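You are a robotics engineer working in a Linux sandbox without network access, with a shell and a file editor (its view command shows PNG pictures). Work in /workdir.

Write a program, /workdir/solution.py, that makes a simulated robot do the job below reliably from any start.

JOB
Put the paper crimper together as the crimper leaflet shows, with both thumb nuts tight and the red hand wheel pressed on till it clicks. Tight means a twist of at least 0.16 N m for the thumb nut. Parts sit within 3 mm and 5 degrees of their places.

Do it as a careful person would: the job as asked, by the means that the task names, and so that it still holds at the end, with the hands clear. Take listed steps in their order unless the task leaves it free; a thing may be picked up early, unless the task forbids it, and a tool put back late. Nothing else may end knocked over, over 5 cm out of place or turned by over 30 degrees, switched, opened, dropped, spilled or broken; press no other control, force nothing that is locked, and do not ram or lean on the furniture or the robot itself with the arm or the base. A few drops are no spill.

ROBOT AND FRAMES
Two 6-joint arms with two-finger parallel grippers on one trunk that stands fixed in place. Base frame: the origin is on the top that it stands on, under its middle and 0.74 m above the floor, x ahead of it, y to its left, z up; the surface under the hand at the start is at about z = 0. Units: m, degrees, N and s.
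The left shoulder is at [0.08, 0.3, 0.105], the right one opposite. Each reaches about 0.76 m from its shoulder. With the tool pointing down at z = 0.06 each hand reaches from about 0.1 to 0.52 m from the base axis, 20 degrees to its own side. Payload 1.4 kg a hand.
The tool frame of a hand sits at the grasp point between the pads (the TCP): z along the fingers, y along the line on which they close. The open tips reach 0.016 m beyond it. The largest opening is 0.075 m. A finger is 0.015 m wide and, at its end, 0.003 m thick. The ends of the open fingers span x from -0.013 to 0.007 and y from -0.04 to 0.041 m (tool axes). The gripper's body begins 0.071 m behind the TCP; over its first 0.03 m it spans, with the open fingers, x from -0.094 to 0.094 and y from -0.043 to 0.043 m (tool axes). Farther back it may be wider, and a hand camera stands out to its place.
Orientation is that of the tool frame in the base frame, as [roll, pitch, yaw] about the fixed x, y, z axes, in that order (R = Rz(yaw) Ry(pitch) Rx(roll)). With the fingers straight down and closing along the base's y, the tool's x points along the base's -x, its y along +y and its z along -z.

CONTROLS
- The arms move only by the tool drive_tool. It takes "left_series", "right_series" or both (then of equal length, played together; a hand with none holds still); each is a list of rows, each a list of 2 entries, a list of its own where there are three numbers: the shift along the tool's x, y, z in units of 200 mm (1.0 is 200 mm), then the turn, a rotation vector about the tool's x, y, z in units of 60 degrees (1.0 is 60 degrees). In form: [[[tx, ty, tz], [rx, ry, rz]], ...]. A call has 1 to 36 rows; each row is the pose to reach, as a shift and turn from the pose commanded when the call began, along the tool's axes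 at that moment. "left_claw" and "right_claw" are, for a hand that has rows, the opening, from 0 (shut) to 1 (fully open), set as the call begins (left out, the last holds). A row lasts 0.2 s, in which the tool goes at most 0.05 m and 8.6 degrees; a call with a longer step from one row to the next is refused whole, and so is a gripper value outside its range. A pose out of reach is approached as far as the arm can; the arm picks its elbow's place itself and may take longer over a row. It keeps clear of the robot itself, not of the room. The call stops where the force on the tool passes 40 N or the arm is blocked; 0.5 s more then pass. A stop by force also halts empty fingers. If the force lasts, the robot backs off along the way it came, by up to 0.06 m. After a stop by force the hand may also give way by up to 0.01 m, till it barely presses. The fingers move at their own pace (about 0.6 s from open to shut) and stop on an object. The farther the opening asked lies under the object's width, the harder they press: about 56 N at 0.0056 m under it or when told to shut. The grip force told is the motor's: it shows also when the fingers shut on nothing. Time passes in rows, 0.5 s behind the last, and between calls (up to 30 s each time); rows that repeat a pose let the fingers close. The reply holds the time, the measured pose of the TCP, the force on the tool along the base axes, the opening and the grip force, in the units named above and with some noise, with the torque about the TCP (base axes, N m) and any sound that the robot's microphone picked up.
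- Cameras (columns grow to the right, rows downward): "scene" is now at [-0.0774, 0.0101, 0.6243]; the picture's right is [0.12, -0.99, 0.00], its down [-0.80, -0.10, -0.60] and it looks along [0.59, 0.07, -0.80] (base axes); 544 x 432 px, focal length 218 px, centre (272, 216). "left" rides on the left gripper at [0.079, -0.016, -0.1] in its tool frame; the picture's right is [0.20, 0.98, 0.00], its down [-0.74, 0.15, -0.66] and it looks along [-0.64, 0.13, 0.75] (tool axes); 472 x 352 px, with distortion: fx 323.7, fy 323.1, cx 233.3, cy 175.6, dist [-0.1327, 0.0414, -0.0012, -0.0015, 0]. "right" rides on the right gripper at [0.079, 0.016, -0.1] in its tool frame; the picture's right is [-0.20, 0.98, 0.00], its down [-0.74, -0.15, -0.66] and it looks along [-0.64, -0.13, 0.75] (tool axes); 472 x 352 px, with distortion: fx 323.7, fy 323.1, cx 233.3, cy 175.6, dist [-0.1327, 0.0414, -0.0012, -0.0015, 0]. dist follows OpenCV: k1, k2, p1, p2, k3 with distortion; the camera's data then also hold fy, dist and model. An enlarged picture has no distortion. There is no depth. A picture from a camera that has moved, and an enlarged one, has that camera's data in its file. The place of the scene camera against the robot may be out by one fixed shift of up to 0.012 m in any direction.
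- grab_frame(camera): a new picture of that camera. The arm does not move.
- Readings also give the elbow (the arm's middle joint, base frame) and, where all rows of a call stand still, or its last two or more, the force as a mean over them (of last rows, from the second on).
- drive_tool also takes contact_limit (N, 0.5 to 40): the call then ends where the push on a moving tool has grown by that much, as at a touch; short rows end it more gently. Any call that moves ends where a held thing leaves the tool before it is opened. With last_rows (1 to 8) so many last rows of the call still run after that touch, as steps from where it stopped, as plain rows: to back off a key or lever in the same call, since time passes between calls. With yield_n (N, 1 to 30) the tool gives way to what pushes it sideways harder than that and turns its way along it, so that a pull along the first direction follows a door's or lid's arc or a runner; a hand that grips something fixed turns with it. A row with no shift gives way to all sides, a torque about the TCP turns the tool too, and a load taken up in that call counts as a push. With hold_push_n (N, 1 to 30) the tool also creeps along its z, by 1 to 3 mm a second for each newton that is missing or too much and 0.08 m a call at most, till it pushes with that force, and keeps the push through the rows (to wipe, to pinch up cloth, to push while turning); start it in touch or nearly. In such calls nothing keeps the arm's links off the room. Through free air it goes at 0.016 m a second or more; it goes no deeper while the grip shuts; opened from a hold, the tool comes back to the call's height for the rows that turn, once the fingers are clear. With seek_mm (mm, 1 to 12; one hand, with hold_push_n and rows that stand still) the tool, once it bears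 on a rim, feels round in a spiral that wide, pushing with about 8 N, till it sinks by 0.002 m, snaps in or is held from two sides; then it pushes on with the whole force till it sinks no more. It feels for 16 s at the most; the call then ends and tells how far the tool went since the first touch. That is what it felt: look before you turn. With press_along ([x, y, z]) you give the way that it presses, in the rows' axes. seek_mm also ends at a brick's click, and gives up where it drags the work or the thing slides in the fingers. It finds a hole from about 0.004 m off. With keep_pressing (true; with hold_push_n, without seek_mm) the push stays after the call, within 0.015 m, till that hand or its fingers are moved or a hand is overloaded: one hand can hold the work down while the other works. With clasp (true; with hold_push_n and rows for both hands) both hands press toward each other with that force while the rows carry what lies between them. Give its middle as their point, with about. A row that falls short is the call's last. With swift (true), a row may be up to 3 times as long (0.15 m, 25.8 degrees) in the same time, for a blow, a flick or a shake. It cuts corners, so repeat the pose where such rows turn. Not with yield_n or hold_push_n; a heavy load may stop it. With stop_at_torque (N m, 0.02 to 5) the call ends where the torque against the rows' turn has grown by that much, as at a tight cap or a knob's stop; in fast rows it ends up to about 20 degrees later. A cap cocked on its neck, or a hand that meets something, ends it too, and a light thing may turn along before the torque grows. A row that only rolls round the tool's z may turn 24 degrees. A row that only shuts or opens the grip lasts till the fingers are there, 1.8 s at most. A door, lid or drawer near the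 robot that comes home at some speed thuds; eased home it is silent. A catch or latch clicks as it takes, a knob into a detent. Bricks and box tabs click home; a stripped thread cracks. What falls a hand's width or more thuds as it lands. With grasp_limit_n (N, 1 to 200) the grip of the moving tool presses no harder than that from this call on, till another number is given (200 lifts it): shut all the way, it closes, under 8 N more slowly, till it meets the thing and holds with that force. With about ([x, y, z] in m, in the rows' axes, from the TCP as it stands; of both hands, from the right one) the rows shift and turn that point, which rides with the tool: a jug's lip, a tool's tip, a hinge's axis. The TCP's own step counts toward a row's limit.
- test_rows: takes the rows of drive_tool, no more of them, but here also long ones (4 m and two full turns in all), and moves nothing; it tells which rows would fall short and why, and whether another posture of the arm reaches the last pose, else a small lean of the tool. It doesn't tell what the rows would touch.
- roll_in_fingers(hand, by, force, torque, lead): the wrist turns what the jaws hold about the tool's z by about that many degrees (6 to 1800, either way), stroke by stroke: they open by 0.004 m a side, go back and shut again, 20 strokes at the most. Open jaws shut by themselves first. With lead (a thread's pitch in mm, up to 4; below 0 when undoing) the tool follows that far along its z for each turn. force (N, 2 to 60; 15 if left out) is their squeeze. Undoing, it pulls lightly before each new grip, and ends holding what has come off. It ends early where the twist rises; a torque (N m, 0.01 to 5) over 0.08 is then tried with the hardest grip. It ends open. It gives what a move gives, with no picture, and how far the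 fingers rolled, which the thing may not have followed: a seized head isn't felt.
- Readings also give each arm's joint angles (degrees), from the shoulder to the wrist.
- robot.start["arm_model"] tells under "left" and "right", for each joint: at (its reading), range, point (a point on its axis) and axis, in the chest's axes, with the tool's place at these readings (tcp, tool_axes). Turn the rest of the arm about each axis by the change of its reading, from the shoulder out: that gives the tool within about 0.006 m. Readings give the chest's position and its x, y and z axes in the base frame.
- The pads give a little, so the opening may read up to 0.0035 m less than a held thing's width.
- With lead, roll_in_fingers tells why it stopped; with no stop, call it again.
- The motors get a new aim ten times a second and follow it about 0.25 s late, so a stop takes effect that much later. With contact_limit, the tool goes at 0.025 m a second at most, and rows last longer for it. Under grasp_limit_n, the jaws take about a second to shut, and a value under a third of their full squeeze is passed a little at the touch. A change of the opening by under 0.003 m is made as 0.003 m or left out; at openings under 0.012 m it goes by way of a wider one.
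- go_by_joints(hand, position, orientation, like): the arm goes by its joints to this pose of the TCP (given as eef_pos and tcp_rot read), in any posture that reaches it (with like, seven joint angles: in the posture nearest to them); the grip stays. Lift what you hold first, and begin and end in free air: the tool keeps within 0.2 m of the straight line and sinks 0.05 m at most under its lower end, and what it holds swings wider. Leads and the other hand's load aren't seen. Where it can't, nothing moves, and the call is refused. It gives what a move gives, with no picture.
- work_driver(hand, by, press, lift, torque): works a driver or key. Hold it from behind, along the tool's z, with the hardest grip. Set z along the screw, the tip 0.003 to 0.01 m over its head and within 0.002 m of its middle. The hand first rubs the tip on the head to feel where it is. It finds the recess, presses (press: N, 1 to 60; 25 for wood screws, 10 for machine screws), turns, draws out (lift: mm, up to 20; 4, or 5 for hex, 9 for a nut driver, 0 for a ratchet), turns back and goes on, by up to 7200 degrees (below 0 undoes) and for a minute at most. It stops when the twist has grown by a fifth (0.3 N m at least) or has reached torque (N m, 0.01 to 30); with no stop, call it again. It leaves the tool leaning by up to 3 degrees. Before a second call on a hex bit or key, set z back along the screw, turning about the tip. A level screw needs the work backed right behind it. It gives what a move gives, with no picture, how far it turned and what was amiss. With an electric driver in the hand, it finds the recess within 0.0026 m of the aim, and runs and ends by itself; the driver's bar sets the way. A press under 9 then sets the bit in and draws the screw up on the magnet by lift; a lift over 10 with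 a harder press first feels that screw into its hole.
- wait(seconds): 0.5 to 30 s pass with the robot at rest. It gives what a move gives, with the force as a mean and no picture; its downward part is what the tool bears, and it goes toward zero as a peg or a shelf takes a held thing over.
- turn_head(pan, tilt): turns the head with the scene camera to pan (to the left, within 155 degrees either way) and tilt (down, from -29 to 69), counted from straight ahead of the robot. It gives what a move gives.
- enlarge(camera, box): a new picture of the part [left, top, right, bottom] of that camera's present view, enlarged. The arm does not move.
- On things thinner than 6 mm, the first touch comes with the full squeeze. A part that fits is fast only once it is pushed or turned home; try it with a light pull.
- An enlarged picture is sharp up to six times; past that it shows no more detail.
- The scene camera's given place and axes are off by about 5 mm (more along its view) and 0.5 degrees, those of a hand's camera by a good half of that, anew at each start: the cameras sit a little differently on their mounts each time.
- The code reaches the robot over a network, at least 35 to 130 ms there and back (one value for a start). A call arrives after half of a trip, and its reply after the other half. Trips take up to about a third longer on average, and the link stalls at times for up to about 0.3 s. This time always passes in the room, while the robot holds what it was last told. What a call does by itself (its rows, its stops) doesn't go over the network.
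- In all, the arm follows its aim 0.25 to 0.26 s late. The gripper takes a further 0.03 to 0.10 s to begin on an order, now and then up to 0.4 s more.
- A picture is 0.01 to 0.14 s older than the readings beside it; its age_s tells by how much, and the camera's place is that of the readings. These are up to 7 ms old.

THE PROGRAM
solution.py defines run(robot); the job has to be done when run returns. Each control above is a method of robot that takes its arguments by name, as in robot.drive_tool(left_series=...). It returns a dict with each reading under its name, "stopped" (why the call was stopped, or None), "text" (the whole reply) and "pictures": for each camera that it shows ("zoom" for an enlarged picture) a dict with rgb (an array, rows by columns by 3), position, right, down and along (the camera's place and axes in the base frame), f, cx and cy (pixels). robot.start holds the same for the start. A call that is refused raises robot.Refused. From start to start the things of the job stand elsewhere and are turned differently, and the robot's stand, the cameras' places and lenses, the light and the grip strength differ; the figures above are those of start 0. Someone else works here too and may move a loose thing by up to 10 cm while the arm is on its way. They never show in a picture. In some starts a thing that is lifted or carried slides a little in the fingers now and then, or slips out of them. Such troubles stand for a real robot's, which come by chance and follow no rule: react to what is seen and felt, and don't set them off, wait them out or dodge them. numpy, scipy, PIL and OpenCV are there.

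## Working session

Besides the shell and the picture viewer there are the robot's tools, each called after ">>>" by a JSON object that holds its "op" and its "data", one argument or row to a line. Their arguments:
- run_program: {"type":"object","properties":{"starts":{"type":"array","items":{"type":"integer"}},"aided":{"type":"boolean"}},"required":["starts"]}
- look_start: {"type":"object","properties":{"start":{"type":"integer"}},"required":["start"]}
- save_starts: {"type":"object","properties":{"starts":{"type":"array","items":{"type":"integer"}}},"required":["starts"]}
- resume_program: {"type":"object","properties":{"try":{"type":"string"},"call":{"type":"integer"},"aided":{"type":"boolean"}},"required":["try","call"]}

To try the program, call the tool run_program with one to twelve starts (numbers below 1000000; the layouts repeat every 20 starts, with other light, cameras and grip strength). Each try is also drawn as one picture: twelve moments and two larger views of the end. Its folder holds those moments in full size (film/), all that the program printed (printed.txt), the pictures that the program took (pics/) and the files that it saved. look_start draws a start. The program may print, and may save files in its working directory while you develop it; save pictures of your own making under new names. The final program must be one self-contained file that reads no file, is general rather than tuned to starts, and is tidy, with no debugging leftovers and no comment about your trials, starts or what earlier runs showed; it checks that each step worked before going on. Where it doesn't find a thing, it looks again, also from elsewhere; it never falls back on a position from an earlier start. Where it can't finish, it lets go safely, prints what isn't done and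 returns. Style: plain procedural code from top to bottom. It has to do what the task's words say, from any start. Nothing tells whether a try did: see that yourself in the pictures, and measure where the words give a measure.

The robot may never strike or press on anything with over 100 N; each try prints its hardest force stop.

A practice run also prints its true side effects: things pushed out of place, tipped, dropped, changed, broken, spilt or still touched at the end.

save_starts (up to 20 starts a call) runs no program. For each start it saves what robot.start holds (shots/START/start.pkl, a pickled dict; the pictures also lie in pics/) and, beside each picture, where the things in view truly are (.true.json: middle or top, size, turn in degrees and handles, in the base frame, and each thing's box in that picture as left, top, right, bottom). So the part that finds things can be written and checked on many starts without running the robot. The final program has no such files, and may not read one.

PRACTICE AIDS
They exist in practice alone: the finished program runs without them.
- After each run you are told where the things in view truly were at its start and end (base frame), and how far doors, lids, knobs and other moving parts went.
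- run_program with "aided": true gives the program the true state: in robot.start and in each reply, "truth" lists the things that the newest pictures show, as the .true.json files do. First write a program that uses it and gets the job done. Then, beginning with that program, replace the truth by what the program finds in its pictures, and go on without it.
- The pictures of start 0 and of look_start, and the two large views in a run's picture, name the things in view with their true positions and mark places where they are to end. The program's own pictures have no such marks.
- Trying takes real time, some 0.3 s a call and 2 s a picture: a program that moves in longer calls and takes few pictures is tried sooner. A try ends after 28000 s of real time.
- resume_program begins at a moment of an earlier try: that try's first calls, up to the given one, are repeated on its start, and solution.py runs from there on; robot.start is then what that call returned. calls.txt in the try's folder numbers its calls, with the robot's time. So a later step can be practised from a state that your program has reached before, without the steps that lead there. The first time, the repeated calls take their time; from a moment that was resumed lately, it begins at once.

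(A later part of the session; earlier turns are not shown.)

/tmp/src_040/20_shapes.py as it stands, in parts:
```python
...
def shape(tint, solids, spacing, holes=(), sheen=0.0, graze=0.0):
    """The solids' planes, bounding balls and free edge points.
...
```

>>> {"op": "run_program", "data": {
  "starts": [20,43,31,32,36,37,38,39]
}}

```text
start 20: the program ran to its end; ended at 1497 s after 1447 calls; force stops 0; side effects: pc knob is still touched; pc nut1 is still touched; picture: runs/042_start20/film.png
truly, at the start (base frame, m): driving roller middle [0.265, 0.14, 0.024], turned 10.0 degrees; idler roller middle [0.327, 0.146, 0.024], turned -5.0 degrees; pressure block middle [0.225, -0.196, 0.023], turned -56.0 degrees; pressure block middle [0.231, -0.116, 0.023], turned 3.0 degrees; bridge plate middle [0.363, -0.236, 0.023], turned -90.0 degrees; thumb nut middle [0.446, -0.154, 0.017], turned -83.0 degrees; thumb nut middle [0.392, -0.035, 0.017], turned -144.0 degrees; hand wheel middle [0.404, 0.136, 0.03], turned -180.0 degrees; crimper project board middle [0.337, -0.05, 0.014], turned -90.0 degrees; crimper stand middle [0.305, -0.05, 0.064], turned -90.0 degrees; crimper leaflet middle [0.589, -0.053, 0.133], turned -87.0 degrees; purple scrapbook album middle [0.617, 0.525, 0.048], turned -95.0 degrees; grey scrapbook album middle [0.617, 0.525, 0.016], turned -87.0 degrees; red twine spool middle [0.677, -0.58, 0.04], turned 90.0 degrees; green twine spool middle [0.637, -0.66, 0.04], turned 90.0 degrees
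truly, at the end (base frame, m): driving roller middle [0.308, -0.056, 0.046], turned -180.0 degrees; idler roller middle [0.308, -0.046, 0.073], turned -180.0 degrees; pressure block middle [0.308, -0.101, 0.091], turned -90.0 degrees; bridge plate middle [0.308, -0.046, 0.107], turned -90.0 degrees; thumb nut middle [0.325, 0.008, 0.117], turned -76.0 degrees; thumb nut middle [0.291, -0.102, 0.117], turned 128.0 degrees; hand wheel middle [0.302, -0.148, 0.048], turned -174.0 degrees; crimper stand middle [0.308, -0.047, 0.064], turned -90.0 degrees; crimper project board middle [0.339, -0.048, 0.014], turned -90.0 degrees; crimper leaflet middle [0.589, -0.053, 0.133], turned -87.0 degrees; purple scrapbook album middle [0.617, 0.525, 0.048], turned -95.0 degrees; grey scrapbook album middle [0.617, 0.525, 0.016], turned -87.0 degrees
>>> ABORT False c1447 real 0

start 43: the program ran to its end; ended at 662 s after 643 calls; force stops 0; side effects: none; picture: runs/042_start43/film.png
truly, at the start (base frame, m): driving roller middle [0.265, 0.19, 0.024], turned 10.0 degrees; idler roller middle [0.327, 0.196, 0.024], turned -4.0 degrees; pressure block middle [0.22, -0.039, 0.023], turned 109.0 degrees; pressure block middle [0.222, -0.201, 0.023], turned -34.0 degrees; bridge plate middle [0.363, -0.186, 0.023], turned -90.0 degrees; thumb nut middle [0.407, -0.089, 0.017], turned -173.0 degrees; thumb nut middle [0.429, -0.229, 0.017], turned 120.0 degrees; hand wheel middle [0.404, 0.186, 0.03], turned -180.0 degrees; crimper leaflet middle [0.58, 0.052, 0.133], turned -89.0 degrees; crimper project board middle [0.337, 0.0, 0.014], turned -90.0 degrees; crimper stand middle [0.305, 0.0, 0.064], turned -90.0 degrees; purple scrapbook album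 middle [0.617, 0.575, 0.048], turned -95.0 degrees; grey scrapbook album middle [0.617, 0.575, 0.016], turned -87.0 degrees; red twine spool middle [0.677, -0.53, 0.04], turned 90.0 degrees; green twine spool middle [0.637, -0.61, 0.04], turned 90.0 degrees
truly, at the end (base frame, m): driving roller middle [0.305, -0.011, 0.046], turned 0.0 degrees; idler roller middle [0.305, 0.001, 0.073], turned 180.0 degrees; pressure block middle [0.305, 0.055, 0.091], turned -90.0 degrees; pressure block middle [0.305, -0.055, 0.091], turned 90.0 degrees; bridge plate middle [0.305, -0.001, 0.107], turned -90.0 degrees; thumb nut middle [0.407, -0.089, 0.017], turned -173.0 degrees; thumb nut middle [0.322, 0.055, 0.117], turned 131.0 degrees; hand wheel middle [0.404, 0.186, 0.03], turned -180.0 degrees; purple scrapbook album middle [0.617, 0.575, 0.048], turned -95.0 degrees; grey scrapbook album middle [0.617, 0.575, 0.016], turned -87.0 degrees; green twine spool middle [0.637, -0.61, 0.04], turned 90.0 degrees; crimper stand middle [0.305, 0.0, 0.064], turned -90.0 degrees; red twine spool middle [0.677, -0.53, 0.04], turned 90.0 degrees; crimper project board middle [0.337, 0.0, 0.014], turned -90.0 degrees
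Not done: bridge plate, right thumb nut, hand wheel.

start 31: the program ran to its end; ended at 1090 s after 1024 calls; force stops 0; side effects: none; picture: runs/042_start31/film.png
truly, at the start (base frame, m): driving roller middle [0.265, 0.24, 0.024], turned 9.0 degrees; idler roller middle [0.327, 0.246, 0.024], turned -6.0 degrees; pressure block middle [0.221, -0.074, 0.023], turned -89.0 degrees; pressure block middle [0.223, 0.071, 0.023], turned -178.0 degrees; bridge plate middle [0.363, -0.136, 0.023], turned -90.0 degrees; thumb nut middle [0.401, 0.097, 0.017], turned 150.0 degrees; thumb nut middle [0.448, 0.014, 0.017], turned 41.0 degrees; hand wheel middle [0.404, 0.236, 0.03], turned -180.0 degrees; crimper stand middle [0.305, 0.05, 0.064], turned -90.0 degrees; crimper project board middle [0.337, 0.05, 0.014], turned -90.0 degrees; crimper leaflet middle [0.577, 0.05, 0.133], turned -90.0 degrees; red twine spool middle [0.677, -0.48, 0.04], turned 90.0 degrees; green twine spool middle [0.637, -0.56, 0.04], turned 90.0 degrees; purple scrapbook album middle [0.617, 0.625, 0.048], turned -95.0 degrees; grey scrapbook album middle [0.617, 0.625, 0.016], turned -87.0 degrees
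truly, at the end (base frame, m): driving roller middle [0.305, 0.041, 0.046], turned 180.0 degrees; idler roller middle [0.305, 0.05, 0.073], turned 180.0 degrees; pressure block middle [0.305, -0.005, 0.091], turned -90.0 degrees; pressure block middle [0.306, 0.105, 0.091], turned -90.0 degrees; bridge plate middle [0.305, 0.05, 0.107], turned -90.0 degrees; thumb nut middle [0.322, 0.105, 0.117], turned 105.0 degrees; thumb nut middle [0.288, -0.004, 0.117], turned 4.0 degrees; hand wheel middle [0.304, -0.026, 0.046], turned 180.0 degrees; crimper stand middle [0.305, 0.05, 0.064], turned -90.0 degrees; crimper project board middle [0.337, 0.05, 0.014], turned -90.0 degrees; green twine spool middle [0.637, -0.56, 0.04], turned 90.0 degrees; purple scrapbook album middle [0.617, 0.625, 0.048], turned -95.0 degrees; red twine spool middle [0.677, -0.48, 0.04], turned 90.0 degrees; grey scrapbook album middle [0.617, 0.625, 0.016], turned -87.0 degrees
The crimper is put together.

start 32: the program ran to its end; ended at 608 s after 516 calls; force stops 0; side effects: none; picture: runs/042_start32/film.png
truly, at the start (base frame, m): driving roller middle [0.265, 0.19, 0.024], turned 10.0 degrees; idler roller middle [0.327, 0.196, 0.024], turned -8.0 degrees; pressure block middle [0.192, -0.113, 0.007], turned -172.0 degrees; pressure block middle [0.18, 0.037, 0.007], turned -176.0 degrees; bridge plate middle [0.363, -0.186, 0.023], turned -90.0 degrees; thumb nut middle [0.381, -0.059, 0.017], turned 176.0 degrees; thumb nut middle [0.445, -0.035, 0.017], turned -111.0 degrees; hand wheel middle [0.404, 0.186, 0.03], turned -180.0 degrees; crimper stand middle [0.305, 0.0, 0.064], turned -90.0 degrees; crimper project board middle [0.337, 0.0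, 0.014], turned -90.0 degrees; crimper leaflet middle [0.58, 0.012, 0.133], turned -90.0 degrees; purple scrapbook album middle [0.617, 0.575, 0.048], turned -95.0 degrees; grey scrapbook album middle [0.617, 0.575, 0.016], turned -87.0 degrees; red twine spool middle [0.677, -0.53, 0.04], turned 90.0 degrees; green twine spool middle [0.637, -0.61, 0.04], turned 90.0 degrees
truly, at the end (base frame, m): driving roller middle [0.305, -0.009, 0.046], turned 0.0 degrees; idler roller middle [0.305, 0.0, 0.073], turned -180.0 degrees; pressure block middle [0.305, 0.054, 0.091], turned -90.0 degrees; pressure block middle [0.088, 0.039, 0.007], turned -174.0 degrees; bridge plate middle [0.363, -0.186, 0.023], turned -90.0 degrees; thumb nut middle [0.381, -0.059, 0.017], turned 176.0 degrees; thumb nut middle [0.445, -0.035, 0.017], turned -111.0 degrees; hand wheel middle [0.404, 0.186, 0.03], turned -180.0 degrees; purple scrapbook album middle [0.617, 0.575, 0.048], turned -95.0 degrees; grey scrapbook album middle [0.617, 0.575, 0.016], turned -87.0 degrees; green twine spool middle [0.637, -0.61, 0.04], turned 90.0 degrees; red twine spool middle [0.677, -0.53, 0.04], turned 90.0 degrees; crimper stand middle [0.305, 0.0, 0.064], turned -90.0 degrees; crimper project board middle [0.337, 0.0, 0.014], turned -90.0 degrees
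>>> right pressure block False c516 real 199
Not done: right pressure block, bridge plate, left thumb nut, right thumb nut, hand wheel.

start 36: the program ran to its end; ended at 1174 s after 1115 calls; force stops 0; side effects: none; picture: runs/042_start36/film.png
truly, at the start (base frame, m): driving roller middle [0.265, 0.19, 0.024], turned 11.0 degrees; idler roller middle [0.327, 0.196, 0.024], turned -5.0 degrees; pressure block middle [0.224, -0.02, 0.023], turned -38.0 degrees; pressure block middle [0.31, -0.221, 0.022], turned 46.0 degrees; bridge plate middle [0.363, -0.186, 0.023], turned -90.0 degrees; thumb nut middle [0.453, -0.162, 0.017], turned 83.0 degrees; thumb nut middle [0.439, -0.041, 0.017], turned 131.0 degrees; hand wheel middle [0.404, 0.186, 0.03], turned -180.0 degrees; crimper stand middle [0.305, 0.0, 0.064], turned -90.0 degrees; crimper project board middle [0.337, 0.0, 0.014], turned -90.0 degrees; crimper leaflet middle [0.59, -0.031, 0.133], turned -86.0 degrees; purple scrapbook album middle [0.617, 0.575, 0.048], turned -95.0 degrees; grey scrapbook album middle [0.617, 0.575, 0.016], turned -87.0 degrees; red twine spool middle [0.677, -0.53, 0.04], turned 90.0 degrees; green twine spool middle [0.637, -0.61, 0.04], turned 90.0 degrees
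truly, at the end (base frame, m): driving roller middle [0.305, -0.009, 0.046], turned 180.0 degrees; idler roller middle [0.304, 0.001, 0.073], turned 0.0 degrees; pressure block middle [0.305, 0.055, 0.091], turned 90.0 degrees; pressure block middle [0.305, -0.054, 0.091], turned 90.0 degrees; bridge plate middle [0.305, 0.001, 0.107], turned -90.0 degrees; thumb nut middle [0.288, -0.054, 0.117], turned 81.0 degrees; thumb nut middle [0.322, 0.056, 0.117], turned 107.0 degrees; hand wheel middle [0.304, -0.076, 0.046], turned 0.0 degrees; purple scrapbook album middle [0.617, 0.575, 0.048], turned -95.0 degrees; grey scrapbook album middle [0.617, 0.575, 0.016], turned -87.0 degrees; green twine spool middle [0.637, -0.61, 0.04], turned 90.0 degrees; crimper stand middle [0.305, 0.001, 0.064], turned -90.0 degrees; red twine spool middle [0.677, -0.53, 0.04], turned 90.0 degrees; crimper project board middle [0.337, 0.001, 0.014], turned -90.0 degrees
The crimper is put together.

start 37: the program ran to its end; ended at 1506 s after 1389 calls; force stops 0; side effects: none; picture: runs/042_start37/film.png
truly, at the start (base frame, m): driving roller middle [0.265, 0.19, 0.024], turned 10.0 degrees; idler roller middle [0.327, 0.196, 0.024], turned -6.0 degrees; pressure block middle [0.176, -0.215, 0.007], turned -179.0 degrees; pressure block middle [0.239, -0.116, 0.023], turned -122.0 degrees; bridge plate middle [0.363, -0.186, 0.023], turned -90.0 degrees; thumb nut middle [0.447, -0.142, 0.017], turned 107.0 degrees; thumb nut middle [0.442, -0.073, 0.017], turned 20.0 degrees; hand wheel middle [0.404, 0.186, 0.03], turned -180.0 degrees; crimper leaflet middle [0.586, -0.052, 0.133], turned -87.0 degrees; crimper stand middle [0.305, 0.0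, 0.064], turned -90.0 degrees; crimper project board middle [0.337, 0.0, 0.014], turned -90.0 degrees; purple scrapbook album middle [0.617, 0.575, 0.048], turned -95.0 degrees; grey scrapbook album middle [0.617, 0.575, 0.016], turned -87.0 degrees; red twine spool middle [0.677, -0.53, 0.04], turned 90.0 degrees; green twine spool middle [0.637, -0.61, 0.04], turned 90.0 degrees
truly, at the end (base frame, m): driving roller middle [0.305, -0.009, 0.046], turned 0.0 degrees; idler roller middle [0.304, 0.001, 0.073], turned 0.0 degrees; pressure block middle [0.304, -0.055, 0.091], turned -90.0 degrees; pressure block middle [0.305, 0.056, 0.091], turned -90.0 degrees; bridge plate middle [0.305, 0.001, 0.107], turned -90.0 degrees; thumb nut middle [0.322, 0.055, 0.117], turned 118.0 degrees; thumb nut middle [0.287, -0.054, 0.117], turned -26.0 degrees; hand wheel middle [0.305, -0.076, 0.046], turned 0.0 degrees; purple scrapbook album middle [0.617, 0.575, 0.048], turned -95.0 degrees; grey scrapbook album middle [0.617, 0.575, 0.016], turned -87.0 degrees; green twine spool middle [0.637, -0.61, 0.04], turned 90.0 degrees; red twine spool middle [0.677, -0.53, 0.04], turned 90.0 degrees; crimper stand middle [0.305, 0.0, 0.064], turned -90.0 degrees; crimper project board middle [0.337, 0.0, 0.014], turned -90.0 degrees
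The crimper is put together.

start 38: the program ran to its end; ended at 1078 s after 965 calls; force stops 0; side effects: none; picture: runs/042_start38/film.png
truly, at the start (base frame, m): driving roller middle [0.265, 0.24, 0.024], turned 12.0 degrees; idler roller middle [0.327, 0.246, 0.024], turned -4.0 degrees; pressure block middle [0.269, -0.096, 0.024], turned -90.0 degrees; pressure block middle [0.269, -0.162, 0.024], turned -90.0 degrees; bridge plate middle [0.363, -0.136, 0.023], turned -90.0 degrees; thumb nut middle [0.442, -0.015, 0.017], turned 46.0 degrees; thumb nut middle [0.382, -0.013, 0.017], turned -51.0 degrees; hand wheel middle [0.404, 0.236, 0.03], turned -180.0 degrees; crimper stand middle [0.305, 0.05, 0.064], turned -90.0 degrees; crimper project board middle [0.337, 0.05, 0.014], turned -90.0 degrees; crimper leaflet middle [0.577, 0.05, 0.133], turned -90.0 degrees; red twine spool middle [0.677, -0.48, 0.04], turned 90.0 degrees; green twine spool middle [0.637, -0.56, 0.04], turned 90.0 degrees; purple scrapbook album middle [0.617, 0.625, 0.048], turned -95.0 degrees; grey scrapbook album middle [0.617, 0.625, 0.016], turned -87.0 degrees
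truly, at the end (base frame, m): driving roller middle [0.305, 0.041, 0.046], turned 180.0 degrees; idler roller middle [0.305, 0.05, 0.073], turned 0.0 degrees; pressure block middle [0.306, 0.105, 0.091], turned -90.0 degrees; pressure block middle [0.305, -0.006, 0.091], turned -90.0 degrees; bridge plate middle [0.306, 0.049, 0.107], turned -91.0 degrees; thumb nut middle [0.322, 0.105, 0.117], turned 22.0 degrees; thumb nut middle [0.288, -0.005, 0.117], turned -121.0 degrees; hand wheel middle [0.304, -0.026, 0.046], turned 180.0 degrees; crimper stand middle [0.305, 0.05, 0.064], turned -90.0 degrees; green twine spool middle [0.637, -0.56, 0.04], turned 90.0 degrees; crimper project board middle [0.337, 0.05, 0.014], turned -90.0 degrees; purple scrapbook album middle [0.617, 0.625, 0.048], turned -95.0 degrees; red twine spool middle [0.677, -0.48, 0.04], turned 90.0 degrees; grey scrapbook album middle [0.617, 0.625, 0.016], turned -87.0 degrees
The crimper is put together.

start 39: the program ran to its end; ended at 1132 s after 1024 calls; force stops 0; side effects: none; picture: runs/042_start39/film.png
truly, at the start (base frame, m): driving roller middle [0.265, 0.19, 0.024], turned 9.0 degrees; idler roller middle [0.327, 0.196, 0.024], turned -7.0 degrees; pressure block middle [0.215, -0.021, 0.023], turned -28.0 degrees; pressure block middle [0.186, -0.13, 0.007], turned -6.0 degrees; bridge plate middle [0.363, -0.186, 0.023], turned -90.0 degrees; thumb nut middle [0.425, 0.022, 0.017], turned -70.0 degrees; thumb nut middle [0.433, -0.162, 0.017], turned -163.0 degrees; hand wheel middle [0.404, 0.186, 0.03], turned -180.0 degrees; crimper stand middle [0.305, 0.0, 0.064], turned -90.0 degrees; crimper project board middle [0.337, 0.0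, 0.014], turned -90.0 degrees; crimper leaflet middle [0.582, -0.024, 0.133], turned -90.0 degrees; purple scrapbook album middle [0.617, 0.575, 0.048], turned -95.0 degrees; red twine spool middle [0.677, -0.53, 0.04], turned 90.0 degrees; grey scrapbook album middle [0.617, 0.575, 0.016], turned -87.0 degrees; green twine spool middle [0.637, -0.61, 0.04], turned 90.0 degrees
truly, at the end (base frame, m): driving roller middle [0.305, -0.009, 0.046], turned 180.0 degrees; idler roller middle [0.305, 0.001, 0.073], turned 180.0 degrees; pressure block middle [0.305, 0.055, 0.091], turned 90.0 degrees; pressure block middle [0.305, -0.054, 0.091], turned -90.0 degrees; bridge plate middle [0.305, 0.001, 0.107], turned -90.0 degrees; thumb nut middle [0.322, 0.055, 0.117], turned -92.0 degrees; thumb nut middle [0.288, -0.055, 0.117], turned 176.0 degrees; hand wheel middle [0.305, -0.076, 0.046], turned 180.0 degrees; purple scrapbook album middle [0.617, 0.575, 0.048], turned -95.0 degrees; grey scrapbook album middle [0.617, 0.575, 0.016], turned -87.0 degrees; green twine spool middle [0.637, -0.61, 0.04], turned 90.0 degrees; red twine spool middle [0.677, -0.53, 0.04], turned 90.0 degrees; crimper stand middle [0.305, 0.0, 0.064], turned -90.0 degrees; crimper project board middle [0.337, 0.0, 0.014], turned -90.0 degrees
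The crimper is put together.
```

```bash
cd /workdir; grep -n '== kept' runs/042_start20/log.txt; awk '/== kept s7 /{p=1} p' runs/042_start20/log.txt | grep -vE '^   (n|b) ' | cut -c1-190 | head -120
```

```text
30:== kept s0 at call 55
71:== kept s1 at call 145
114:== kept s2 at call 239
153:== kept s3 at call 329
184:== kept s4 at call 400
233:== kept s5 at call 508
346:== kept s6 at call 708
428:== kept s7 at call 846
== kept s7 at call 846
> choose c846 hand wheel direct right c4.6 w39 90/50>90/50 op 16 16 from [95 185 33 -0 -0 0] cpu1
 L73 c854 hand  ok sup 0.72/147 0.78/139 0.93/55 0.90/92 dT [-1.8 -0.6 -0.7 -0.1 0.1 0.2] dP [4.0 1.8 -4.3 -0.4 -2.5 0.3] at [98.9 187.2 29.0 -0.4 -2.6 0.6]
   s [3.2 3.1 -30.7] short [1.0 -0.7 -2.6 -0.5 0.2 -0.5] F [-2 -1 -0]  w 55.1
 L74 c860 hand  ok sup 1.00/110 1.00/119 0.95/21 0.98/73 dT [0.5 -0.5 -0.8 -0.1 -0.0 -0.0] dP [0.4 -0.7 -0.4 0.1 -6.4 0.4] at [99.4 186.4 28.5 -0.4 -9.0 1.0]
   s [0.3 -0.9 -16.3] short [-1.3 -1.0 5.1 0.4 -0.5 0.1] F [3 2 -2]  w 55.1
 L75 c866 hand  ok sup 1.00/110 1.00/117 0.00/0 1.00/57 dT [0.0 -0.4 -0.9 -0.1 -0.0 0.0] dP [1.2 -0.9 -0.0 0.2 -0.2 -0.4] at [100.6 185.6 28.7 -0.2 -9.2 0.5]
> take c874 True cpu3
   s [0.0 0.0 40.0] short [1.7 0.9 5.6 0.4 -0.3 -0.0] F [-2 -1 -1]  w 37.4
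 L76 c883 hand  ok sup 0.68/150 0.67/119 0.64/80 0.71/329 dT [-0.4 0.7 0.9 0.1 0.0 -0.0] dP [-0.3 4.2 -8.2 4.8 1.6 -0.1] at [-3.0 -103.5 34.1 4.4 2.3 -0.3]
   s [2.4 8.3 12.2] short [-0.1 1.6 -2.7 -0.6 0.9 0.0] F [-3 1 -1]  w 37.4
 L77 c900 hand  ok sup 0.70/154 0.68/153 0.54/79 0.50/321 dT [-0.3 0.1 0.4 0.0 0.1 -0.1] dP [0.3 -0.3 -0.5 0.5 -0.2 -0.1] at [0.3 -95.4 46.2 -1.0 -1.7 0.3]
 L78 c915 hand  ok sup 0.82/136 0.83/117 0.50/79 0.54/347 dT [-0.2 -0.1 -0.2 -0.1 0.1 -0.0] dP [0.1 -2.1 -2.6 -3.2 -1.7 0.1] at [-0.1 -98.3 43.4 -4.6 -2.6 -0.8]
 L79 c930 hand  ok sup 0.80/135 0.85/135 0.56/79 0.55/324 dT [0.9 -0.6 0.3 -0.0 -0.1 -0.2] dP [0.2 0.5 -0.2 -0.3 0.2 -0.2] at [0.8 -95.0 46.6 -3.1 -2.2 -1.0]
 L80 c945 hand  ok sup 0.82/152 0.88/152 0.57/80 0.54/325 dT [-0.0 -0.8 -0.2 -0.1 0.1 -0.1] dP [-0.0 -1.1 0.5 0.8 0.7 0.2] at [-0.1 -96.7 46.3 0.7 0.0 -0.4]
 L81 c960 hand  ok sup 0.98/160 0.99/160 0.80/133 0.53/312 dT [-0.8 0.4 0.2 0.1 0.1 0.1] dP [0.1 -1.9 0.4 17.1 -1.7 -0.0] at [-0.3 -97.2 46.1 17.0 -2.4 0.9]
 L82 c975 hand  ok sup 1.00/161 0.99/161 0.57/31 0.75/304 dT [0.7 -3.3 -0.4 -0.2 -0.0 -0.4] dP [-0.1 -0.3 0.2 0.2 0.1 0.1] at [0.2 -96.9 45.5 1.2 -9.6 0.5]
 L83 c990 hand  ok sup 0.99/161 1.00/161 0.52/31 0.74/318 dT [-0.5 -0.2 0.1 0.0 -0.0 0.1] dP [0.0 -0.0 0.0 0.1 -0.0 0.0] at [-0.4 -96.9 46.0 0.8 -9.6 0.2]
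   s [3.3 8.8 -0.1] short [10.6 7.8 0.5 2.3 -2.0 0.3] F [-4 -4 1]  w 37.4
 L84 c1009 hand  ok sup 1.00/158 0.99/158 0.72/43 0.59/402 dT [0.5 -2.3 -0.3 0.0 0.1 -0.1] dP [0.2 0.7 -0.5 -0.5 -0.1 -0.4] at [-10.8 -99.7 44.4 -2.8 2.1 -0.9]
   s [-0.0 -4.0 0.0] short [0.6 -2.9 -0.4 -0.3 -0.4 -0.0] F [-1 0 -1]  w 37.4
 L85 c1014 hand  ok sup 1.00/158 0.99/158 0.62/42 0.60/412 dT [-0.1 0.6 0.0 0.1 -0.0 0.2] dP [0.0 0.1 -0.0 -0.1 0.1 -0.0] at [-11.6 -100.1 44.7 -2.5 2.4 -0.8]
   s [10.7 2.7 1.0] short [8.5 0.5 0.7 0.2 -2.0 0.1] F [-3 -1 -1]  w 37.4
 L86 c1031 hand  ok sup 0.98/159 0.99/159 0.52/40 0.53/417 dT [-0.4 -0.4 -0.0 -0.0 0.1 0.0] dP [-0.1 -0.3 0.2 0.2 0.0 0.2] at [-8.6 -97.3 45.1 0.5 1.8 0.7]
   s [8.0 0.9 0.5] short [8.0 1.9 0.6 -0.1 -2.1 0.1] F [-3 -1 -1]  w 37.4
 L87 c1048 hand  ok sup 0.99/158 0.99/158 0.65/40 0.56/413 dT [-0.5 0.4 -0.1 0.1 0.0 0.2] dP [0.1 0.3 -0.2 -0.2 -0.0 -0.2] at [-9.1 -97.8 44.8 -0.2 2.0 -0.2]
   s [8.4 1.2 0.8] short [8.0 1.2 1.0 0.2 -1.8 -0.2] F [-4 -1 -0]  w 37.4
 L88 c1065 hand  ok sup 0.99/159 0.99/159 0.49/40 0.53/416 dT [-0.2 -0.3 0.1 -0.0 0.1 0.1] dP [-0.1 -0.4 0.3 0.3 0.0 0.3] at [-8.5 -98.4 45.2 0.1 1.7 0.5]
   s [7.9 1.9 0.4] short [7.9 2.6 0.2 0.5 -1.9 -0.3] F [-2 -1 -0]  w 37.4
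 L89 c1082 hand  ok sup 0.99/158 0.99/158 0.71/40 0.58/410 dT [-0.0 0.1 -0.1 0.1 0.0 0.1] dP [0.1 0.5 -0.3 -0.3 -0.1 -0.3] at [-8.7 -98.8 45.1 -1.0 1.8 0.1]
   s [8.0 2.0 0.5] short [7.8 1.9 0.5 0.8 -1.7 -0.3] F [-3 0 1]  w 37.4
 L90 c1099 hand  ok sup 0.99/159 0.99/159 0.51/40 0.55/411 dT [0.1 -0.5 0.0 0.0 0.0 0.0] dP [-0.1 -0.4 0.3 0.3 0.1 0.2] at [-8.2 -99.5 45.6 -0.5 1.7 0.5]
   s [7.7 2.8 -0.0] short [8.2 2.9 0.0 0.5 -1.9 -0.1] F [-3 -1 1]  w 37.4
 L91 c1116 hand  ok sup 0.99/160 0.99/160 0.47/41 0.57/410 dT [-0.3 -0.0 0.1 0.0 0.1 0.1] dP [-0.0 -0.2 0.1 0.2 0.1 0.1] at [-8.7 -101.0 45.4 -1.2 1.8 -0.0]
   s [8.1 4.1 0.3] short [8.3 3.7 0.8 1.1 -1.9 -0.1] F [-3 -2 1]  w 37.4
 L92 c1133 hand  ok sup 0.99/158 0.99/158 0.70/40 0.58/413 dT [0.2 0.2 -0.0 0.1 0.0 0.0] dP [0.1 0.4 -0.3 -0.3 -0.1 -0.3] at [-9.1 -100.0 44.7 -1.3 1.9 -0.3]
   s [8.4 3.1 0.9] short [8.2 3.0 0.8 1.1 -1.8 0.3] F [-5 -1 -1]  w 37.4
   s [8.9 9.1 1.5] short [9.3 8.7 1.9 2.2 -2.1 0.4] F [-4 -3 0]  w 37.4
 L93 c1154 hand  ok sup 1.00/158 0.99/158 0.69/42 0.57/406 dT [0.3 -0.5 -0.1 0.3 0.2 0.0] dP [0.0 0.1 -0.1 -0.1 0.0 -0.0] at [-10.1 -99.5 43.7 -2.0 2.4 -0.5]
   s [-0.0 -4.0 0.0] short [-1.9 -0.0 -0.3 0.0 0.1 0.4] F [1 -1 -1]  w 37.4
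 L94 c1159 hand  ok sup 0.99/159 0.99/159 0.71/43 0.69/329 dT [1.4 -0.9 -0.2 -0.0 -0.1 -0.3] dP [-0.0 -0.1 0.1 0.2 -0.0 0.0] at [-6.9 -104.5 43.9 -1.9 2.2 -1.1]
   s [6.1 7.4 1.8] short [3.4 6.4 1.3 1.5 -1.0 0.4] F [0 -0 -0]  w 37.4
 L95 c1176 hand  ok sup 1.00/159 0.99/159 0.72/40 0.70/313 dT [-0.8 -0.2 -0.6 -0.0 0.2 0.0] dP [0.0 -0.0 0.0 0.0 -0.0 -0.0] at [-5.2 -103.3 44.1 -1.3 1.3 -0.5]
   s [4.7 6.3 1.5] short [4.8 5.8 1.6 1.3 -1.3 0.4] F [-2 -5 -1]  w 37.4
 L96 c1193 hand  ok sup 1.00/159 0.99/159 0.62/40 0.71/320 dT [-0.1 -0.1 0.3 0.0 0.0 0.0] dP [-0.0 -0.1 0.1 0.0 0.0 0.1] at [-5.4 -102.9 44.4 -1.1 1.4 -0.3]
   s [4.9 6.0 1.2] short [5.5 4.7 0.5 1.1 -1.3 -0.0] F [1 -3 0]  w 37.4
 L97 c1210 hand  ok sup 0.98/159 0.99/159 0.65/40 0.56/410 dT [0.5 -1.0 -0.3 -0.0 0.0 -0.1] dP [-0.0 -0.0 0.0 0.0 -0.0 -0.0] at [-7.5 -102.0 45.1 -1.9 1.3 -0.1]
   s [7.0 4.8 0.6] short [7.6 3.6 1.3 1.1 -1.8 0.1] F [1 -5 1]  w 37.4
 L98 c1227 hand  ok sup 1.00/159 0.99/159 0.67/40 0.55/411 dT [-0.2 -0.3 0.1 0.1 0.1 0.0] dP [0.0 0.0 -0.0 -0.0 0.0 0.1] at [-8.1 -100.7 44.4 -1.0 2.0 0.1]
   s [7.5 3.9 1.2] short [7.6 3.7 1.0 0.8 -1.8 0.3] F [-1 -5 0]  w 37.4
 L99 c1244 hand  ok sup 0.99/159 0.99/159 0.47/40 0.54/411 dT [-0.6 0.2 -0.1 0.1 0.2 0.1] dP [-0.0 -0.0 0.0 0.1 0.0 0.0] at [-8.6 -99.5 44.7 -0.6 1.8 -0.1]
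   s [8.0 2.8 0.9] short [8.2 2.9 0.9 0.7 -2.0 0.1] F [-1 -4 -0]  w 37.4
 L100 c1261 hand  ok sup 0.99/159 0.99/159 0.45/40 0.56/408 dT [-0.3 0.3 -0.0 0.1 0.1 0.1] dP [0.0 -0.0 0.0 0.0 -0.0 -0.1] at [-9.6 -98.6 44.6 -0.6 2.2 -0.3]
   s [8.8 1.9 1.0] short [8.9 1.9 0.9 0.6 -2.2 0.3] F [-2 -3 -1]  w 37.4
 L101 c1278 hand  ok sup 0.99/159 0.99/159 0.49/40 0.55/408 dT [0.1 -0.3 -0.1 -0.0 0.0 -0.0] dP [-0.0 -0.0 0.0 0.1 0.1 0.1] at [-9.4 -98.7 44.7 -0.6 2.2 -0.1]
   s [8.6 2.0 0.9] short [7.8 2.3 0.8 0.6 -1.7 -0.4] F [-3 -5 0]  w 37.4
   s [7.1 9.0 0.4] short [8.7 7.7 1.1 2.2 -1.8 -0.1] F [-2 -5 1]  w 37.4
 L102 c1299 hand  ok sup 1.00/158 0.99/158 0.65/42 0.54/398 dT [0.1 -0.7 -0.5 0.3 0.3 -0.1] dP [0.1 0.3 -0.2 -0.2 -0.1 -0.2] at [-9.6 -99.7 43.9 -2.2 2.0 -0.3]
   s [0.0 -4.0 0.0] short [-0.8 -3.2 -0.7 -0.8 0.1 -0.7] F [-2 -2 -2]  w 37.4
 L103 c1304 hand  ok sup 1.00/159 0.99/159 0.70/40 0.52/412 dT [0.6 0.2 0.1 0.1 -0.1 0.1] dP [-0.0 -0.1 0.1 0.1 0.0 0.0] at [-8.1 -100.1 44.8 -1.2 1.8 0.5]
   s [7.5 3.2 0.9] short [7.4 2.5 1.2 0.8 -1.8 -0.5] F [-1 -3 -0]  w 37.4
 L104 c1321 hand  ok sup 0.99/158 0.99/158 0.68/40 0.54/409 dT [-0.5 0.2 -0.1 0.1 0.2 0.1] dP [0.0 0.1 -0.1 -0.1 0.0 -0.0] at [-9.2 -98.8 44.5 -0.7 2.3 -0.1]
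   s [8.4 2.1 1.2] short [7.2 1.6 1.1 0.6 -1.7 -0.6] F [-3 -3 -1]  w 37.4
 L105 c1338 hand  ok sup 0.99/158 0.99/158 0.68/40 0.54/408 dT [-0.4 0.2 0.0 0.1 0.1 0.1] dP [0.0 0.1 -0.0 -0.0 0.0 -0.0] at [-9.4 -97.9 44.7 -0.5 2.4 -0.2]
   s [8.5 1.2 1.0] short [7.4 0.7 0.1 0.2 -1.5 -0.7] F [1 -2 0]  w 37.4
 L106 c1355 hand  ok sup 0.99/158 0.98/158 0.66/40 0.56/408 dT [-0.1 0.1 -0.2 0.1 0.1 0.1] dP [0.0 0.0 -0.0 -0.0 -0.0 0.0] at [-8.1 -98.3 45.4 -0.6 1.8 -0.0]
   s [7.5 1.6 0.2] short [7.3 1.7 0.4 0.6 -1.6 -0.3] F [-3 -3 1]  w 37.4
 L107 c1372 hand  ok sup 0.99/158 0.99/158 0.69/40 0.55/409 dT [-0.3 0.6 0.1 0.1 0.1 0.2] dP [-0.0 -0.1 0.1 0.0 0.1 0.1] at [-7.3 -98.9 45.6 -0.7 1.3 0.5]
   s [6.8 2.1 -0.0] short [6.7 2.1 0.2 0.8 -1.4 -0.3] F [-2 -2 1]  w 37.4
 L108 c1389 hand  ok sup 0.99/159 0.99/159 0.67/42 0.56/408 dT [-1.0 1.0 -0.0 0.1 0.2 0.2] dP [0.0 0.1 -0.0 0.0 -0.1 -0.1] at [-7.2 -100.1 45.3 -2.6 0.6 -0.0]
   s [7.0 2.7 0.4] short [7.4 1.6 1.0 0.6 -1.6 -0.5] F [0 -2 -0]  w 37.4
 L109 c1406 hand  ok sup 0.99/158 0.99/158 0.70/40 0.53/411 dT [0.1 0.2 -0.2 0.1 0.1 0.0] dP [0.0 0.0 -0.0 -0.0 -0.0 -0.0] at [-9.0 -98.1 44.3 -0.4 1.9 -0.3]
   s [8.3 1.5 1.3] short [7.4 1.3 1.2 0.5 -1.8 -0.2] F [-1 -2 1]  w 37.4
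 L110 c1423 hand  ok sup 0.99/158 0.99/158 0.61/40 0.54/413 dT [-0.3 0.0 -0.3 0.1 0.1 0.1] dP [0.0 -0.0 0.0 0.0 0.0 0.0] at [-8.6 -98.4 44.5 -0.5 2.1 -0.2]
   s [7.9 1.8 1.1] short [7.7 2.1 1.1 0.6 -2.0 0.2] F [-2 -2 1]  w 37.4
   s [7.1 9.3 1.1] short [7.1 9.3 0.7 2.4 -1.3 0.4] F [-4 -3 1]  w 37.4
 L111 c1444 hand  ok sup 0.99/159 0.99/159 0.70/42 0.54/400 dT [-0.5 0.4 -0.4 0.3 0.3 0.1] dP [-0.0 -0.1 0.1 0.1 -0.0 -0.0] at [-8.6 -99.6 44.6 -2.1 1.7 -0.3]
   s [0.0 -4.0 0.0] short [-1.8 -1.6 -1.4 -0.4 0.3 0.2] F [-0 -1 -0]  w 37.4
>>> ABORT False c1447 real 0
```

View /workdir/runs/042_start20/film.png

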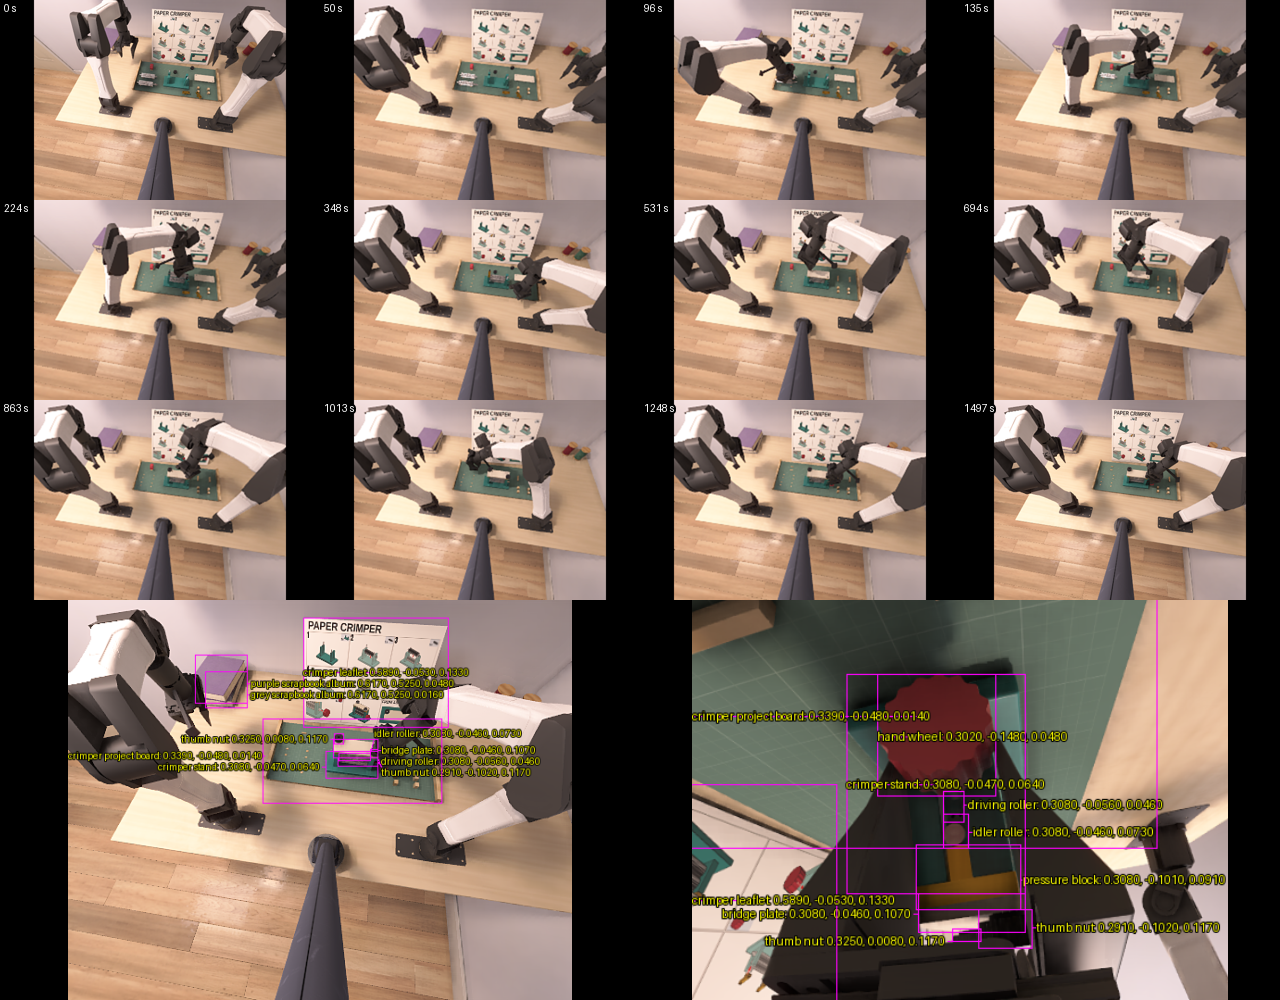

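```bash
cd /workdir/runs/042_start20; python3 -c "
import cv2,numpy as np
ims=[cv2.imread('L%03d.jpg'%i) for i in (75,76,80,81)]
w=min(i.shape[1] for i in ims)
cv2.imwrite('/tmp/v.jpg',cv2.resize(np.vstack([i[:,:w] for i in ims]),None,fx=0.7,fy=0.7,interpolation=cv2.INTER_AREA))"
```

```text
(no output)
```

View /tmp/v.jpg

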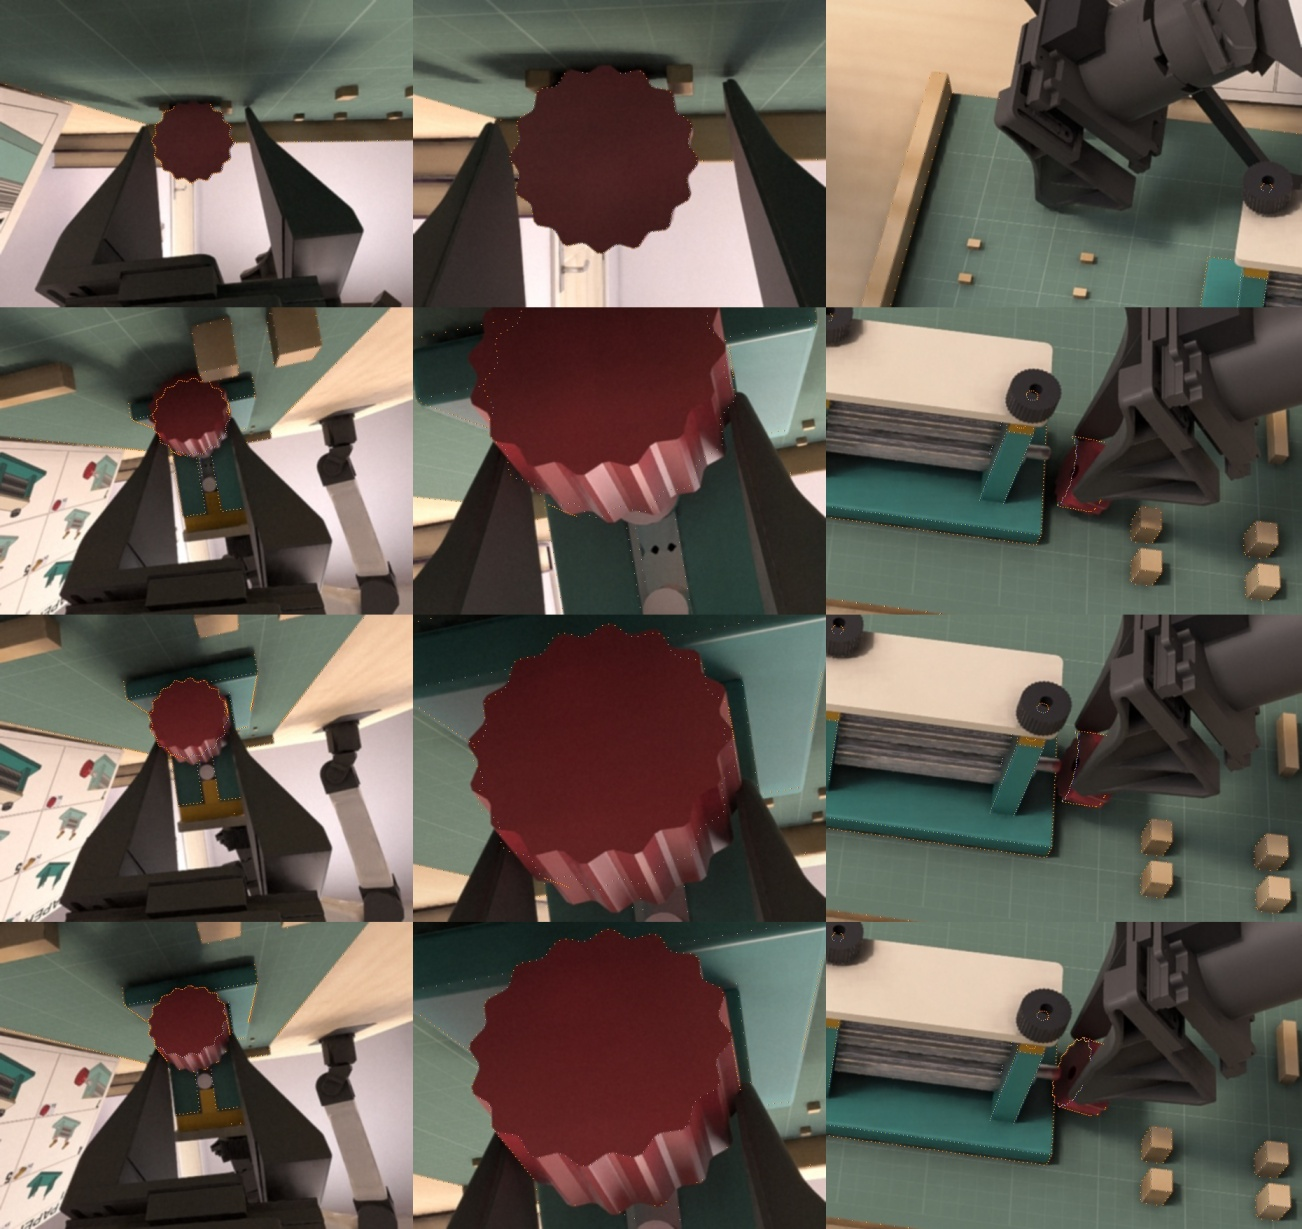

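```bash
cd /workdir; grep '^> review' runs/042_start43/log.txt; for d in runs/04[02]*; do echo $(basename $d) $(grep '^> review' $d/log.txt | grep -oE '(drivi|idler|press|bridg|thumb|hand ) [0-9.]+/[0-9]+' | awk '{split($NF,a,"/"); if(a[1]<0.75) printf "%s:%s ",$1,$NF}'); done; echo; awk '/== kept s3 /{p=1} p' runs/042_start32/log.txt | grep -vE '^   (n|b) ' | cut -c1-170 | head -70
```

```text
> review  True stand [0.5 0.0 0.0 -0.0 0.0 0.0]
> review drivi 0.99/161 True stand [0.5 0.1 0.0 -0.0 0.0 0.0]
> review drivi 0.98/101 idler 1.00/115 True stand [0.5 0.1 0.0 -0.0 0.0 -0.0]
> review idler 1.00/108 press 0.99/164 True stand [0.5 0.1 0.0 -0.0 0.0 -0.0]
> review idler 1.00/108 press 0.98/164 True stand [0.5 0.1 0.0 -0.0 0.0 -0.0]
> review press 0.99/164 press 0.99/170 True stand [0.5 0.1 0.0 -0.0 0.0 -0.0]
> review press 0.23/169 bridg 1.00/302 True stand [0.5 0.1 0.0 -0.0 0.0 -0.0]
> review bridg 0.45/264 thumb 1.00/110 False stand [0.6 0.0 0.0 -0.0 0.0 -0.1]
040_start21 press:0.21/168
040_start22 press:0.26/168
040_start24 press:0.49/48
040_start27 press:0.21/170
040_start28 press:0.22/170
040_start29 press:0.19/169
040_start30 press:0.21/162
040_start53 press:0.21/169
042_start20 press:0.21/165
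042_start31 press:0.20/170
042_start32
042_start36 press:0.23/169
042_start37 press:0.27/165
042_start38 press:0.20/170
042_start39 press:0.29/146
042_start43 press:0.23/169 bridg:0.45/264

== kept s3 at call 384
> search c385 pressure block False [-133 36 7 71 -66 -66] cpu0
> choose c385 right pressure block NONE cpu0
> locate_hand c389 True cpu0
> search c390 pressure block False [-133 36 7 71 -66 -66] cpu0
> locate_hand c397 True cpu0
> search c398 pressure block False [-133 36 7 71 -66 -66] cpu0
> locate_hand c405 True cpu0
> search c406 pressure block False [-133 36 7 71 -66 -66] cpu0
> locate_hand c413 True cpu0
> search c414 pressure block False [-133 36 7 71 -66 -66] cpu0
> locate_hand c421 True cpu0
> search c423 pressure block False [-212 47 19 0 -0 1] cpu1
> locate_hand c430 True cpu0
> search c431 pressure block False [-212 47 19 0 -0 1] cpu0
> locate_hand c438 True cpu0
> search c439 pressure block False [-212 47 19 0 -0 1] cpu0
> locate_hand c446 True cpu0
> search c447 pressure block False [-212 47 19 0 -0 1] cpu0
> hunt c450 None cpu6
> choose c450 right pressure block NONE cpu0
> search c451 pressure block False [-212 47 19 0 -0 1] cpu0
> choose c451 right pressure block NONE cpu0
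> locate_hand c455 True cpu0
> search c456 pressure block False [-212 47 19 0 -0 1] cpu0
> locate_hand c463 True cpu0
> search c464 pressure block False [-212 47 19 0 -0 1] cpu0
> locate_hand c471 True cpu0
> search c472 pressure block False [-212 47 19 0 -0 1] cpu0
> locate_hand c479 True cpu0
> search c480 pressure block False [-212 47 19 0 -0 1] cpu0
> locate_hand c487 True cpu0
> search c489 pressure block False [-212 54 20 0 -0 -0] cpu1
> locate_hand c496 True cpu0
> search c497 pressure block False [-212 54 20 0 -0 -0] cpu0
> locate_hand c504 True cpu0
> search c505 pressure block False [-212 54 20 0 -0 -0] cpu0
> locate_hand c512 True cpu0
> search c513 pressure block False [-212 54 20 0 -0 -0] cpu0
> hunt c516 None cpu6
> choose c516 right pressure block NONE cpu0
>>> right pressure block False c516 real 199
```

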